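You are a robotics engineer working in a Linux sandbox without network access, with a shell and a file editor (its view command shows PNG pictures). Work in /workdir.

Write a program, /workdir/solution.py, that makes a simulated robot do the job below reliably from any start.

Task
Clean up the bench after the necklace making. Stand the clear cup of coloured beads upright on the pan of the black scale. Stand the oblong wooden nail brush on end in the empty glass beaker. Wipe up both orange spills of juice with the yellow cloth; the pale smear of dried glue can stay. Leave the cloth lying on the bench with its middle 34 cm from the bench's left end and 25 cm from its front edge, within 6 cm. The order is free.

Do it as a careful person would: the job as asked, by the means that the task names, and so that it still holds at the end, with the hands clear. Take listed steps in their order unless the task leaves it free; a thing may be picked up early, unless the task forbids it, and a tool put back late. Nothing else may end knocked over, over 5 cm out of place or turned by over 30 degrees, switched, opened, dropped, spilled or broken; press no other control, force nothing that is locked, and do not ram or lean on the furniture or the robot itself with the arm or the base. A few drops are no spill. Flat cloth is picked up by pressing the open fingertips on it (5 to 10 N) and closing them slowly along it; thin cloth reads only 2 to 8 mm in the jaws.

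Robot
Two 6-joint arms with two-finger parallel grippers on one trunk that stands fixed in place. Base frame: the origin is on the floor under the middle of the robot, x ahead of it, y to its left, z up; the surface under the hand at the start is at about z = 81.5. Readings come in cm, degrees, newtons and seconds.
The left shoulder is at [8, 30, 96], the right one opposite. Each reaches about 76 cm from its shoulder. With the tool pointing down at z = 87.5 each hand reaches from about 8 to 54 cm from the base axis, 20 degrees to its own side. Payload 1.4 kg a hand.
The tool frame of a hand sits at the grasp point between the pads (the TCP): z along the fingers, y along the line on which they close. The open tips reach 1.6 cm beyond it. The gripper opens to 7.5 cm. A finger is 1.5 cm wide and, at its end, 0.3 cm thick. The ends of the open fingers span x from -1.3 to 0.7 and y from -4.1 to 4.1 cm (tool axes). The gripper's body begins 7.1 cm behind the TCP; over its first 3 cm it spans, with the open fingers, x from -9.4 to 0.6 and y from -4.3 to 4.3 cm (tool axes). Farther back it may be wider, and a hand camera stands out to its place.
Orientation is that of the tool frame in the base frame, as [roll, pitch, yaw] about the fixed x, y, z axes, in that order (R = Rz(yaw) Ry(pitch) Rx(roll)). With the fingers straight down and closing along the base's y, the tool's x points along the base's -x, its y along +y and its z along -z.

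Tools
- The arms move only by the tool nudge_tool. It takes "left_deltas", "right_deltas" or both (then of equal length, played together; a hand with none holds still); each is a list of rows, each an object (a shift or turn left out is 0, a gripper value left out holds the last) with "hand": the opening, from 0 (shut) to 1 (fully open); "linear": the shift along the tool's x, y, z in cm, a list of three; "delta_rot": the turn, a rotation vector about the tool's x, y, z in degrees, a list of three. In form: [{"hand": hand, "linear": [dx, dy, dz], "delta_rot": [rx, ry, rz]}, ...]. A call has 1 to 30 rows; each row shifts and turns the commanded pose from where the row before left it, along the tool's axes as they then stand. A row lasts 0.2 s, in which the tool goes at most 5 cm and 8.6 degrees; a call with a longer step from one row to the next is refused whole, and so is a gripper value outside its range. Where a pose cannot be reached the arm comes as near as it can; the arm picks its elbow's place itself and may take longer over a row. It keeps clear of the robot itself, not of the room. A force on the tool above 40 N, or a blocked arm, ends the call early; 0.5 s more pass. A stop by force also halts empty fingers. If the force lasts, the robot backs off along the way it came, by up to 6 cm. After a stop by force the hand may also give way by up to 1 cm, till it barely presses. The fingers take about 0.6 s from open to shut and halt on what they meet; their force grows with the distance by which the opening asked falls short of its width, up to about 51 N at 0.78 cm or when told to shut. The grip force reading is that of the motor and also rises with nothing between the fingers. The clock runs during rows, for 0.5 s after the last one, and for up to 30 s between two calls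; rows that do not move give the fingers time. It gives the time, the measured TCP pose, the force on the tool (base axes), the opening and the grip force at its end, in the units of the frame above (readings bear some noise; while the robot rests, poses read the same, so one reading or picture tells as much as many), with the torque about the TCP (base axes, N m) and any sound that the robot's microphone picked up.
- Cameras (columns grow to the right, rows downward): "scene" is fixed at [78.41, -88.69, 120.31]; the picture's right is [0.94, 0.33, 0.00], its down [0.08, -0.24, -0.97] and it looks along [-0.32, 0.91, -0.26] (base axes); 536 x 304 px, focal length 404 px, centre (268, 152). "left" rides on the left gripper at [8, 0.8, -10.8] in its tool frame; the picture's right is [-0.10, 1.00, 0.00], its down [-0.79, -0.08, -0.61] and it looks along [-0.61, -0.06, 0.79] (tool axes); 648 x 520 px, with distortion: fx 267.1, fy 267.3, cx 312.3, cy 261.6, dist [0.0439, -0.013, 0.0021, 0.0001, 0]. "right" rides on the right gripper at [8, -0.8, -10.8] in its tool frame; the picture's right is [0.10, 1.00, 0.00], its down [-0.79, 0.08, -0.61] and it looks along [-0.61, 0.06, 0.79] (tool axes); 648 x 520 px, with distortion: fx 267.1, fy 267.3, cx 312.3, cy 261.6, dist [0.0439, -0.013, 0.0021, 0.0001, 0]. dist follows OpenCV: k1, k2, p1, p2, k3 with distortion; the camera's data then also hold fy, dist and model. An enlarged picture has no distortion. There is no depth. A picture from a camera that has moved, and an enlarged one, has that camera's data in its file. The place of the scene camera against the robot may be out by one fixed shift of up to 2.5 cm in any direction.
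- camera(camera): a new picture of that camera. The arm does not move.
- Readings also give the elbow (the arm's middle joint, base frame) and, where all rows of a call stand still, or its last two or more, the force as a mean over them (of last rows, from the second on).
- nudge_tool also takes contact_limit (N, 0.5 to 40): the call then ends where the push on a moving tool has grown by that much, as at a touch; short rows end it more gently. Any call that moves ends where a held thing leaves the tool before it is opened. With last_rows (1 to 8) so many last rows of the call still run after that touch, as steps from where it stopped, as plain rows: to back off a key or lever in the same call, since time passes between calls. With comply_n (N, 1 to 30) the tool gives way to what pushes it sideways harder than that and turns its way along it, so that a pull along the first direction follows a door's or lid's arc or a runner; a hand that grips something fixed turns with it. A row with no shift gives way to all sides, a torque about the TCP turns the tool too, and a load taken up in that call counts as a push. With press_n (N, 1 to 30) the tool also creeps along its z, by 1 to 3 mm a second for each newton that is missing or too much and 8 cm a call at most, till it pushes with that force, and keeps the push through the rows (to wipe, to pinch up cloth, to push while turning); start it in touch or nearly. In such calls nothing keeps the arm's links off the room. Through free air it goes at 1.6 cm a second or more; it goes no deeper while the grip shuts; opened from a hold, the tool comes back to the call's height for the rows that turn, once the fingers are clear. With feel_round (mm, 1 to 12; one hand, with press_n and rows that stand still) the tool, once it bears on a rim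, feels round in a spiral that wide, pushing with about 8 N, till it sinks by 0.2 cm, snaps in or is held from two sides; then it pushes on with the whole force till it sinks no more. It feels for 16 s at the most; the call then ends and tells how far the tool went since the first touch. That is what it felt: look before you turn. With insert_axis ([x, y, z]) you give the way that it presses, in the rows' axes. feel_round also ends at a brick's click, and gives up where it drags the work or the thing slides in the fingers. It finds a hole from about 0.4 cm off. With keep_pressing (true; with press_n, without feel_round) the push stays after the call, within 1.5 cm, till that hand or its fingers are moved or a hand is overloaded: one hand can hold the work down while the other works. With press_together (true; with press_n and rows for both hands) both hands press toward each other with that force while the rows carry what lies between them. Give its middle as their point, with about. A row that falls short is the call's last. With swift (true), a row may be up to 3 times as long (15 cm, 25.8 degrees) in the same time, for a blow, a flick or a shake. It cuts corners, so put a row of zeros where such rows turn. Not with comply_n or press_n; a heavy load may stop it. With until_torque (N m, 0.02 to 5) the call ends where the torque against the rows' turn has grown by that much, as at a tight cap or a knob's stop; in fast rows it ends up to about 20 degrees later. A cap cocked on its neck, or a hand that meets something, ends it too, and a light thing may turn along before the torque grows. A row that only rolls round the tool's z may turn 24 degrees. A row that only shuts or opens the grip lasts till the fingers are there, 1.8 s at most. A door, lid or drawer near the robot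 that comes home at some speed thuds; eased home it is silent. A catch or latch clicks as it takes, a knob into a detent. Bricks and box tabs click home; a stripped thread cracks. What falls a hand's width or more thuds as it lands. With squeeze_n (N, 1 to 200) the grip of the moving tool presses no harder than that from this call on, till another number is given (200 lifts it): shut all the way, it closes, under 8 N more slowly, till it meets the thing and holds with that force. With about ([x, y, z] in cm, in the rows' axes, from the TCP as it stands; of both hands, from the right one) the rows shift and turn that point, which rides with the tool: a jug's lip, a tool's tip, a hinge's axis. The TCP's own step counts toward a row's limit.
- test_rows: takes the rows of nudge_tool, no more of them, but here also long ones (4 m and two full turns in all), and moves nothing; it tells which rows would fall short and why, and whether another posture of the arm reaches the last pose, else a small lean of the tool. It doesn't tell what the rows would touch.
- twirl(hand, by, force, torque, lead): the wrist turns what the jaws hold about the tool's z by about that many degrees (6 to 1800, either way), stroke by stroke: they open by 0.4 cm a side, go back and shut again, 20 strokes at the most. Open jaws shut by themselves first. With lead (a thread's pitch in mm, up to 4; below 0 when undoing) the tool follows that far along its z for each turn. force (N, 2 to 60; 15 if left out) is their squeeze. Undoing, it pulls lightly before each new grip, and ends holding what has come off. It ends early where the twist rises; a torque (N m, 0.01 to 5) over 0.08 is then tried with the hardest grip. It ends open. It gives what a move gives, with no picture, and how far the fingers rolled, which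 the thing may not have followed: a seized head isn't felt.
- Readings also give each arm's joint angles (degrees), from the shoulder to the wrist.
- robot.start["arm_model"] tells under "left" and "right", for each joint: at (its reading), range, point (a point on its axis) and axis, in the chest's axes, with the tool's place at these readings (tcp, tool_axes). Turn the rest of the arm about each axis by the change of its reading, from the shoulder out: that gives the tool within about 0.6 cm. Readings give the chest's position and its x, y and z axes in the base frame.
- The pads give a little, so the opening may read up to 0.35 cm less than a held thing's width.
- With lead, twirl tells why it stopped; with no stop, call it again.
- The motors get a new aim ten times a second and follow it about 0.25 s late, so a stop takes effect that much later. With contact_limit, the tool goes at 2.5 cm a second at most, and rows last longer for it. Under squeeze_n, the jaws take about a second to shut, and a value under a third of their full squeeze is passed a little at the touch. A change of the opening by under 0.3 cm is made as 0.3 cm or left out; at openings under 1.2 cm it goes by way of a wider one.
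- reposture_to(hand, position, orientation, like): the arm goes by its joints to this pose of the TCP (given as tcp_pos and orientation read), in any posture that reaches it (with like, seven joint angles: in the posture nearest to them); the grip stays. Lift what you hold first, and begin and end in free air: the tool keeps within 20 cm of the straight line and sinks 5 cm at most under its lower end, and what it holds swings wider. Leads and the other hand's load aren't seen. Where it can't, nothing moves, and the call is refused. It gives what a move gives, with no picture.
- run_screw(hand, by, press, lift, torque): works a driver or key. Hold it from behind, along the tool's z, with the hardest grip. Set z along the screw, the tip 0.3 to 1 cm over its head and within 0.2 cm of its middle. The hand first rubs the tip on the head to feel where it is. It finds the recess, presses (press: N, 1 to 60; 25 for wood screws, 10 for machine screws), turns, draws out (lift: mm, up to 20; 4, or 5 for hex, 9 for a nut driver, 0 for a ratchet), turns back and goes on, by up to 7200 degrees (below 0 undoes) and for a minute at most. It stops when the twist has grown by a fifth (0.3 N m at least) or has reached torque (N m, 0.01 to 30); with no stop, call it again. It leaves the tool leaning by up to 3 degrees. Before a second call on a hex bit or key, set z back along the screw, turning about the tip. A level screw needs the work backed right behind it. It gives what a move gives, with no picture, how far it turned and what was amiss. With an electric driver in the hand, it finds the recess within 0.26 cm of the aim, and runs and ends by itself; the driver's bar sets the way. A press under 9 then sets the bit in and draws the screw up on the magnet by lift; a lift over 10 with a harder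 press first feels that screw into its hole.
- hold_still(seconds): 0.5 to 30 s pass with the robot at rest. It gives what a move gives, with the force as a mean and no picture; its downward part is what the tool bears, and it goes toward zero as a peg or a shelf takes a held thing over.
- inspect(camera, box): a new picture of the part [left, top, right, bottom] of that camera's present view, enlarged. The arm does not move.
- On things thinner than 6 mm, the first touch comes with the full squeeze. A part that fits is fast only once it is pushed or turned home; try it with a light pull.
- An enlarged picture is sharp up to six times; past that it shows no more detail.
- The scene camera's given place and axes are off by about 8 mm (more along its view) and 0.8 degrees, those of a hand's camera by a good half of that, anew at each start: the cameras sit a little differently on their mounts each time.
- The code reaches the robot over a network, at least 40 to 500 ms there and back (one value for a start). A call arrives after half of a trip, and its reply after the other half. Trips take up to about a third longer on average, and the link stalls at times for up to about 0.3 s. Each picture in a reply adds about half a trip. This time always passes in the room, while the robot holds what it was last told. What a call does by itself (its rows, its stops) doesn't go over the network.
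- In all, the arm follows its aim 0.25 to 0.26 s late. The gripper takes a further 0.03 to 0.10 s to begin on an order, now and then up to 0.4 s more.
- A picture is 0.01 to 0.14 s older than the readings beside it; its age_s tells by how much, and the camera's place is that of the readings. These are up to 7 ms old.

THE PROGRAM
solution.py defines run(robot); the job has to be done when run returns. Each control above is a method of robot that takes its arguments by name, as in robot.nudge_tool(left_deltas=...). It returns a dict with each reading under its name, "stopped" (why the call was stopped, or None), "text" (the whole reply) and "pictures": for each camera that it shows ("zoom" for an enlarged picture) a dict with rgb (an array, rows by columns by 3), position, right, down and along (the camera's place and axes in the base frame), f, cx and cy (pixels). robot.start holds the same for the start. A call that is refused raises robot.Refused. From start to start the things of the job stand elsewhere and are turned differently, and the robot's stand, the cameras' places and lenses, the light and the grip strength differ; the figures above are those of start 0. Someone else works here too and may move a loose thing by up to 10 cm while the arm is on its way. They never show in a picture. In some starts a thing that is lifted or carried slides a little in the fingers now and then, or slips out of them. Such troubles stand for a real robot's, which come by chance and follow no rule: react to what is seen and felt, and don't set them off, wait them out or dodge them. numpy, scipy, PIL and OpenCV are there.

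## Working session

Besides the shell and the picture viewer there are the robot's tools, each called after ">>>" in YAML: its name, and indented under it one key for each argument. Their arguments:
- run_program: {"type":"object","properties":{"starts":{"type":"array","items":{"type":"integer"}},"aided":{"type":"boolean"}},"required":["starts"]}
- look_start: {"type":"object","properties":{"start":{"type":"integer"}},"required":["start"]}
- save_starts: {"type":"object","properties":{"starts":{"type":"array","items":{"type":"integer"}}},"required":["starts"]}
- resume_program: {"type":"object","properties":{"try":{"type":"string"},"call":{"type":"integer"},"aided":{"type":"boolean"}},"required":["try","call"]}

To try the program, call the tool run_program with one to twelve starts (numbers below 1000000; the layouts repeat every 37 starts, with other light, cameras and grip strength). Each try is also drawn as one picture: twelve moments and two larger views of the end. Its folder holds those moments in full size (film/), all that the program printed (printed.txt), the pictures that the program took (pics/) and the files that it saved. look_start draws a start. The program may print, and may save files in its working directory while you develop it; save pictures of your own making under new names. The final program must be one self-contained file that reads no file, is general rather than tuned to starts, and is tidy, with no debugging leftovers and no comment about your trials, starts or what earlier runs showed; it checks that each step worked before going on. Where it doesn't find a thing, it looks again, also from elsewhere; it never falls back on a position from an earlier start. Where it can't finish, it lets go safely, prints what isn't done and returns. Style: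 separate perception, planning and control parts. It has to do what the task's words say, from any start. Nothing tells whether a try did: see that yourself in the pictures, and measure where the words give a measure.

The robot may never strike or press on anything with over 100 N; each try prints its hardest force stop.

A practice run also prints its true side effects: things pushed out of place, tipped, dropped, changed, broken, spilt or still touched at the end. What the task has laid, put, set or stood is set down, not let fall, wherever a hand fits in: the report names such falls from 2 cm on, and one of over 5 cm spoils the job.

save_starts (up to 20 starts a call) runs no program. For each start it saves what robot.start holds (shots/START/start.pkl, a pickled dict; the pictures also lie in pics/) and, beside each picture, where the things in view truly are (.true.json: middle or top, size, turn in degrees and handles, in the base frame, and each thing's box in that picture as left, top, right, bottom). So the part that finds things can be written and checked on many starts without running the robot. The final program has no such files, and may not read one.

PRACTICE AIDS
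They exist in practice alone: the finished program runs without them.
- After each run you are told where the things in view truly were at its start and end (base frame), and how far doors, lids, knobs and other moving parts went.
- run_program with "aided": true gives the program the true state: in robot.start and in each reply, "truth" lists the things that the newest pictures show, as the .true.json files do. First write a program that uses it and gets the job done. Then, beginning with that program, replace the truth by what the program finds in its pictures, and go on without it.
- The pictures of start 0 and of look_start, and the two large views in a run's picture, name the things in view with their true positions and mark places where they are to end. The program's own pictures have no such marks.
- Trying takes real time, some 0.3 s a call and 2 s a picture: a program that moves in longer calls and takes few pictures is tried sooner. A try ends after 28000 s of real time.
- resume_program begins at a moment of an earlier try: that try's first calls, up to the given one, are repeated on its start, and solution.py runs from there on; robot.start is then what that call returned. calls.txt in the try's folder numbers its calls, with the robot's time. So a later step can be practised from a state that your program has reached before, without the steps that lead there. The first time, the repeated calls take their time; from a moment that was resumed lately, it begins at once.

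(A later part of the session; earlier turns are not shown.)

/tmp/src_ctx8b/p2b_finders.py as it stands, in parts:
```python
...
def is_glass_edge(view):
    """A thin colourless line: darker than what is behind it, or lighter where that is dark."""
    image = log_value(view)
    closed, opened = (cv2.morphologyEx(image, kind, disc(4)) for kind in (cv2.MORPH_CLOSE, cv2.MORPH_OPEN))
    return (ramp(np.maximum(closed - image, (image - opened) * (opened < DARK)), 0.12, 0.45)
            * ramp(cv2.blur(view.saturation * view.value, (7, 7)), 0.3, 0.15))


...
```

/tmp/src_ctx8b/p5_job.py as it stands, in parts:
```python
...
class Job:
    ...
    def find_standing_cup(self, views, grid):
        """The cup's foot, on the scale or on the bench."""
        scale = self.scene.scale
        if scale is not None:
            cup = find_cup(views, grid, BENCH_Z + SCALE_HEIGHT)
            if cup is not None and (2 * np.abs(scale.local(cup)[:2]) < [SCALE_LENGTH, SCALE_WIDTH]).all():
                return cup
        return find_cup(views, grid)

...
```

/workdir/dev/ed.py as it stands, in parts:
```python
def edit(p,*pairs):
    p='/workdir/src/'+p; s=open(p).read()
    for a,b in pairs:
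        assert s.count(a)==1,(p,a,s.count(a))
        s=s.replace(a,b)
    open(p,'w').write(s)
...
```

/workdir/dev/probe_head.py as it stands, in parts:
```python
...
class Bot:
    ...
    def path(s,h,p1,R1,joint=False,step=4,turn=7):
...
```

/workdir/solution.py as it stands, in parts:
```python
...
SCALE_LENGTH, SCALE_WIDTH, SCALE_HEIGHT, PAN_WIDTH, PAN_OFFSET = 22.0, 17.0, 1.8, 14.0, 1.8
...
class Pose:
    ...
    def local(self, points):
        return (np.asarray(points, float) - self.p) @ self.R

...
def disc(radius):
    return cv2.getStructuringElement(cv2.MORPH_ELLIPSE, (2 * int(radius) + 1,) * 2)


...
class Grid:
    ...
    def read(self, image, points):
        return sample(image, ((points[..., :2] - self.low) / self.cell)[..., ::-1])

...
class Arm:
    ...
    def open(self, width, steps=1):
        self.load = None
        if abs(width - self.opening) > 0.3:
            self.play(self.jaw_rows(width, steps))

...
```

View /workdir/view/a.png

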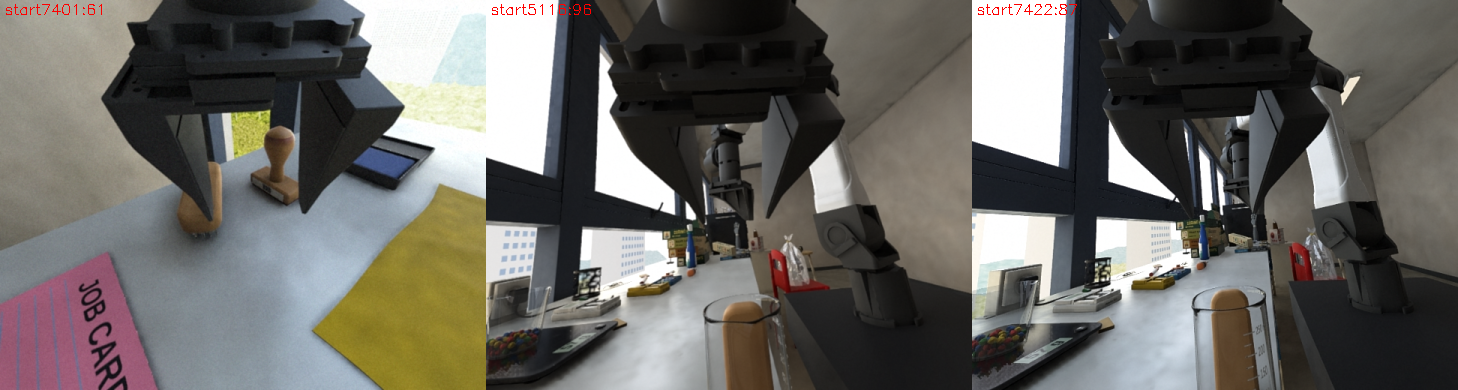

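```bash
cd /workdir && dev/build.sh && cp -r src /tmp/src_ctx8c && cat src/p1_geometry.py && awk 'length>105{print FILENAME": "FNR": "length}' solution.py; grep -n "print(\|open(\|pickle\|truth\|\.rims\|\.share\|start [0-9]" solution.py | grep -v "arm.open\|def open"; python3 - <<'E'
import ast,re,collections
s=open('/workdir/solution.py').read(); t=ast.parse(s)
names=[n.name for n in ast.walk(t) if isinstance(n,(ast.FunctionDef,ast.ClassDef))]
for n in t.body:
    if isinstance(n,ast.Assign): names+=[x.id for tg in n.targets for x in ast.walk(tg) if isinstance(x,ast.Name)]
    if isinstance(n,(ast.Import,ast.ImportFrom)): names+=[(a.asname or a.name) for a in n.names]
print('unused:',[n for n in names if len(re.findall(r'\b'+n+r'\b',s))<2])
E
```

```text
2073 solution.py
"""Clears the bench: cup onto the scale, brush into the beaker, spills wiped, cloth laid down.

Lengths are in cm and angles in degrees, in the robot's base frame unless said otherwise.
"""
import heapq
from collections import Counter
from dataclasses import dataclass, replace
from functools import partial

import cv2
import numpy as np
from scipy.optimize import least_squares
from scipy.spatial import cKDTree
from scipy.spatial.transform import Rotation

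# ======================================================================================
# The job, the sizes of its things, and the robot's geometry
# ======================================================================================

BENCH_Z = 81.5
CLOTH_FROM_LEFT, CLOTH_FROM_FRONT = 34.0, 25.0

CUP_HEIGHT, CUP_RIM_RADIUS, CUP_FOOT_RADIUS, BEAD_LEVEL = 8.5, 3.7, 2.7, 2.8
BEAKER_HEIGHT, BEAKER_RADIUS = 9.5, 3.5
BRUSH_LENGTH, BRUSH_WIDTH, BRUSH_HEIGHT, BRUSH_BLOCK = 9.5, 3.6, 3.4, 1.9
SCALE_LENGTH, SCALE_WIDTH, SCALE_HEIGHT, PAN_WIDTH, PAN_OFFSET = 22.0, 17.0, 1.8, 14.0, 1.8
STAMP_FOOT, STAMP_KNOB_RADIUS, STAMP_HEIGHT = (6.2, 3.2, 2.0), 1.7, 7.8

SIDES = ("left", "right")
FULL_OPENING = 7.5
X, Y, Z = np.eye(3)


class Trouble(Exception):
    """A step did not work; the caller may recover and try again."""


def rot(axis, degrees):
    """Rotation matrices about the unit vector `axis`, one for each angle."""
    angle = np.radians(np.asarray(degrees, float))[..., None, None]
    cross = np.cross(np.eye(3), axis)
    return np.eye(3) + np.sin(angle) * cross + (1 - np.cos(angle)) * (cross @ cross)


def heading(degrees):
    """The level unit vector with this compass angle."""
    return rot(Z, degrees) @ X


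def bearing(vector):
    return np.degrees(np.arctan2(vector[..., 1], vector[..., 0]))


def unit(vectors):
    return vectors / np.linalg.norm(vectors, axis=-1, keepdims=True)


def at_height(point, z):
    return np.array([point[0], point[1], z])


def level_distance(a, b):
    return np.linalg.norm(np.asarray(a)[..., :2] - np.asarray(b)[..., :2], axis=-1)


def tool_axes(yaw, tilt):
    """Fingers down, then swung by `tilt` towards the heading `yaw`, away from the camera."""
    return rot(Z, yaw) @ rot(Y, 180 - np.asarray(tilt, float))


@dataclass
class Pose:
    """A place and axes, or a stack of them."""

    p: np.ndarray
    R: np.ndarray

    def apply(self, points):
        return self.p + np.asarray(points, float) @ self.R.T

    def local(self, points):
        return (np.asarray(points, float) - self.p) @ self.R

    def times(self, other):
        return Pose(self.p + (self.R @ other.p[..., None])[..., 0], self.R @ other.R)

    def inverse(self):
        back = np.swapaxes(self.R, -1, -2)
        return Pose(-(back @ self.p[..., None])[..., 0], back)

    def __getitem__(self, index):
        stack = np.broadcast_shapes(self.p.shape[:-1], self.R.shape[:-2])
        return Pose(np.broadcast_to(self.p, (*stack, 3))[index],
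                    np.broadcast_to(self.R, (*stack, 3, 3))[index])

    def shifted(self, vector):
        return Pose(self.p + vector, self.R)

    def backed(self, distance):
        return self.shifted(-distance * self.R[..., 2])

    def turn_to(self, other):
        """The turn to the other pose, as a rotation vector in this pose's axes."""
        return Rotation.from_matrix(self.R.T @ other.R).as_rotvec(degrees=True)

    def line_to(self, other, step, turn):
        """Evenly spaced poses after this one, up to the other."""
        twist = self.turn_to(other)
        count = int(np.ceil(max(np.linalg.norm(other.p - self.p) / step,
                                np.linalg.norm(twist) / turn, 1)))
        return [Pose(self.p + t * (other.p - self.p),
                     self.R @ Rotation.from_rotvec(t * twist, degrees=True).as_matrix())
                for t in np.arange(1, count + 1) / count]


class ArmModel:
    """Kinematics and calibration of one arm.

    Joints are base swing, shoulder, elbow, wrist pitch, wrist yaw and roll, as the motors read
    them. The true joints differ by offsets, which leave the TCP in place at the starting posture.
    """

    SHOULDER, UPPER_ARM, FOREARM, ELBOW_BEND, WRIST = 2.0, 26.4, 25.22, 13.76, 7.39
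    WRIST_TO_TCP = np.array([4.4, 0.0, 16.65])
    LEAST_ELBOW = 26.0

    def __init__(self, side, start):
        model = start["arm_model"][side]
        self.side, self.sign = side, 1.0 if side == "left" else -1.0
        self.base = at_height(model["point"][0], model["point"][1][2]) + start["chest position"]
        self.low, self.high = np.delete(np.array(model["range"]), 2, axis=0).T
        self.low[2] = self.LEAST_ELBOW
        self.first_joints = np.delete(start[side + "_joint angles"], 2)
        self.offset, self.drift = np.zeros(6), np.zeros(3)
        self.camera_shift = np.zeros(3)   # true camera place minus the given one, in tool axes
        self.grey = np.full(3, 170.0)     # how this hand's camera shows the bare bench

    def set_offset(self, offset):
        self.offset = offset
        at_wrist = offset * [0, 0, 0, 1, 0.7, 1]
        self.drift = (self.read_pose(self.first_joints).p
                      - self.read_pose(self.first_joints + at_wrist).p)

    def chain(self, q):
        """Elbow, wrist pitch joint, wrist centre, TCP and tool axes of the ideal arm."""
        q = np.asarray(q, float)
        plane = rot(Z, -self.sign * q[..., 0])
        pitch = q[..., 1] + q[..., 2] + q[..., 3]

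        def link(length, angle):
            return length * (plane @ rot(Y, angle))[..., 2]

        elbow = self.base + link(self.SHOULDER, 90) + link(self.UPPER_ARM, q[..., 1])
        joint = elbow + link(self.FOREARM, q[..., 1] + q[..., 2] - self.ELBOW_BEND)
        wrist = joint + link(self.WRIST, pitch)
        axes = (plane @ rot(Y, pitch) @ rot(X, -self.sign * (q[..., 4] - 90))
                @ rot(Z, -self.sign * q[..., 5]))
        return elbow, joint, wrist, wrist + axes @ self.WRIST_TO_TCP, axes

    def read_pose(self, q):
        """The tool's pose as the robot reads it and takes it in commands."""
        return Pose(*self.chain(q)[3:])

    def true_pose(self, q):
        return self.read_pose(q + self.offset).shifted(self.drift)

    def joints_for(self, pose):
        """Joint readings that truly give a pose, or each of a stack; NaN where out of reach."""
        wrist = pose.p - self.drift - pose.R @ self.WRIST_TO_TCP - self.base
        swing = bearing(wrist)
        axes = rot(Z, -swing) @ pose.R
        pitch = np.degrees(np.arctan2(axes[..., 0, 2], axes[..., 2, 2])) % 360
        side = np.degrees(np.arcsin(np.clip(-axes[..., 1, 2], -1, 1)))
        roll = bearing((rot(X, -side) @ rot(Y, -pitch) @ axes)[..., 0])
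        out = (np.hypot(wrist[..., 0], wrist[..., 1]) - self.SHOULDER
               - self.WRIST * np.sin(np.radians(pitch)))
        up = wrist[..., 2] - self.WRIST * np.cos(np.radians(pitch))
        cosine = ((out ** 2 + up ** 2 - self.UPPER_ARM ** 2 - self.FOREARM ** 2)
                  / (2 * self.UPPER_ARM * self.FOREARM))
        bend = np.arccos(np.where(np.abs(cosine) < 1, cosine, np.nan))
        shoulder = np.degrees(np.arctan2(out, up) - np.arctan2(
            self.FOREARM * np.sin(bend), self.UPPER_ARM + self.FOREARM * np.cos(bend)))
        elbow = np.degrees(bend) + self.ELBOW_BEND
        return np.stack([-self.sign * swing, shoulder, elbow, pitch - shoulder - elbow,
                         90 - self.sign * side, -self.sign * roll], axis=-1) - self.offset

    def slack(self, q):
        """Degrees left to the nearest joint limit; negative where there is no such posture."""
        return np.nan_to_num(np.minimum(q - self.low, self.high - q).min(axis=-1), nan=-99)


def finger_corners(opening):
    """Corner points of each finger in the tool frame, shape (2, n, 3)."""
    outline = [(0.6, 1.6, 0.3), (-0.8, 1.6, 0.3), (0.6, -1.0, 0.9), (-3.9, -2.0, 1.2),
               (0.6, -4.8, 2.4), (-6.5, -3.7, 1.8), (-9.6, -4.8, 2.4), (0.6, -7.3, 2.4),
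               (-9.6, -6.5, 2.4)]
    return np.array([[(x, side * (opening / 2 + out), z) for x, z, thick in outline
                      for out in (0, thick)] for side in (-1, 1)])


def box_corners(low, high):
    return np.array([(x, y, z) for x in (low[0], high[0]) for y in (low[1], high[1])
                     for z in (low[2], high[2])], float)


GRIPPER_BODY = box_corners((-9.4, -4.3, -9.9), (0.7, 4.3, -5.6))

solution.py: 460: 107
solution.py: 1790: 106
1692:            print(f"Planning anew: {news}.")
1694:            print(f"Looking again: {trouble}.")
2073:        print(f"Not done: {name}.")
unused: ['__getitem__']
```

```bash
cd /workdir && sed -n '460p;1790p' solution.py && python3 - <<'E'
import sys; sys.path.insert(0,'dev')
from ed import edit
edit('p2b_finders.py',('''    closed, opened = (cv2.morphologyEx(image, kind, disc(4)) for kind in (cv2.MORPH_CLOSE, cv2.MORPH_OPEN))
''','''    closed = cv2.morphologyEx(image, cv2.MORPH_CLOSE, disc(4))
    opened = cv2.morphologyEx(image, cv2.MORPH_OPEN, disc(4))
'''))
edit('p5_job.py',('''            if cup is not None and (2 * np.abs(scale.local(cup)[:2]) < [SCALE_LENGTH, SCALE_WIDTH]).all():
''','''            half = np.array([SCALE_LENGTH, SCALE_WIDTH]) / 2
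            if cup is not None and (np.abs(scale.local(cup)[:2]) < half).all():
'''))
E
dev/build.sh && cp solution.py /tmp/final_ctx8.py && md5sum solution.py && tail -8 solution.py && python3 -c "
print([(n,n%37) for n in (20017,20056,20095,20134,20172,20210,20250,20290,20333,20375,20418,20460)])"
```

```text
    closed, opened = (cv2.morphologyEx(image, kind, disc(4)) for kind in (cv2.MORPH_CLOSE, cv2.MORPH_OPEN))
            if cup is not None and (2 * np.abs(scale.local(cup)[:2]) < [SCALE_LENGTH, SCALE_WIDTH]).all():
2075 solution.py
d6a4a6e0f9ff18ba912635cba5c64129  solution.py
        self.drag_cloth(laying_way(self.scene))


def run(robot):
    job = Job(robot)
    job.work()
    for name in job.unfinished():
        print(f"Not done: {name}.")
[(20017, 0), (20056, 2), (20095, 4), (20134, 6), (20172, 7), (20210, 8), (20250, 11), (20290, 14), (20333, 20), (20375, 25), (20418, 31), (20460, 36)]
```

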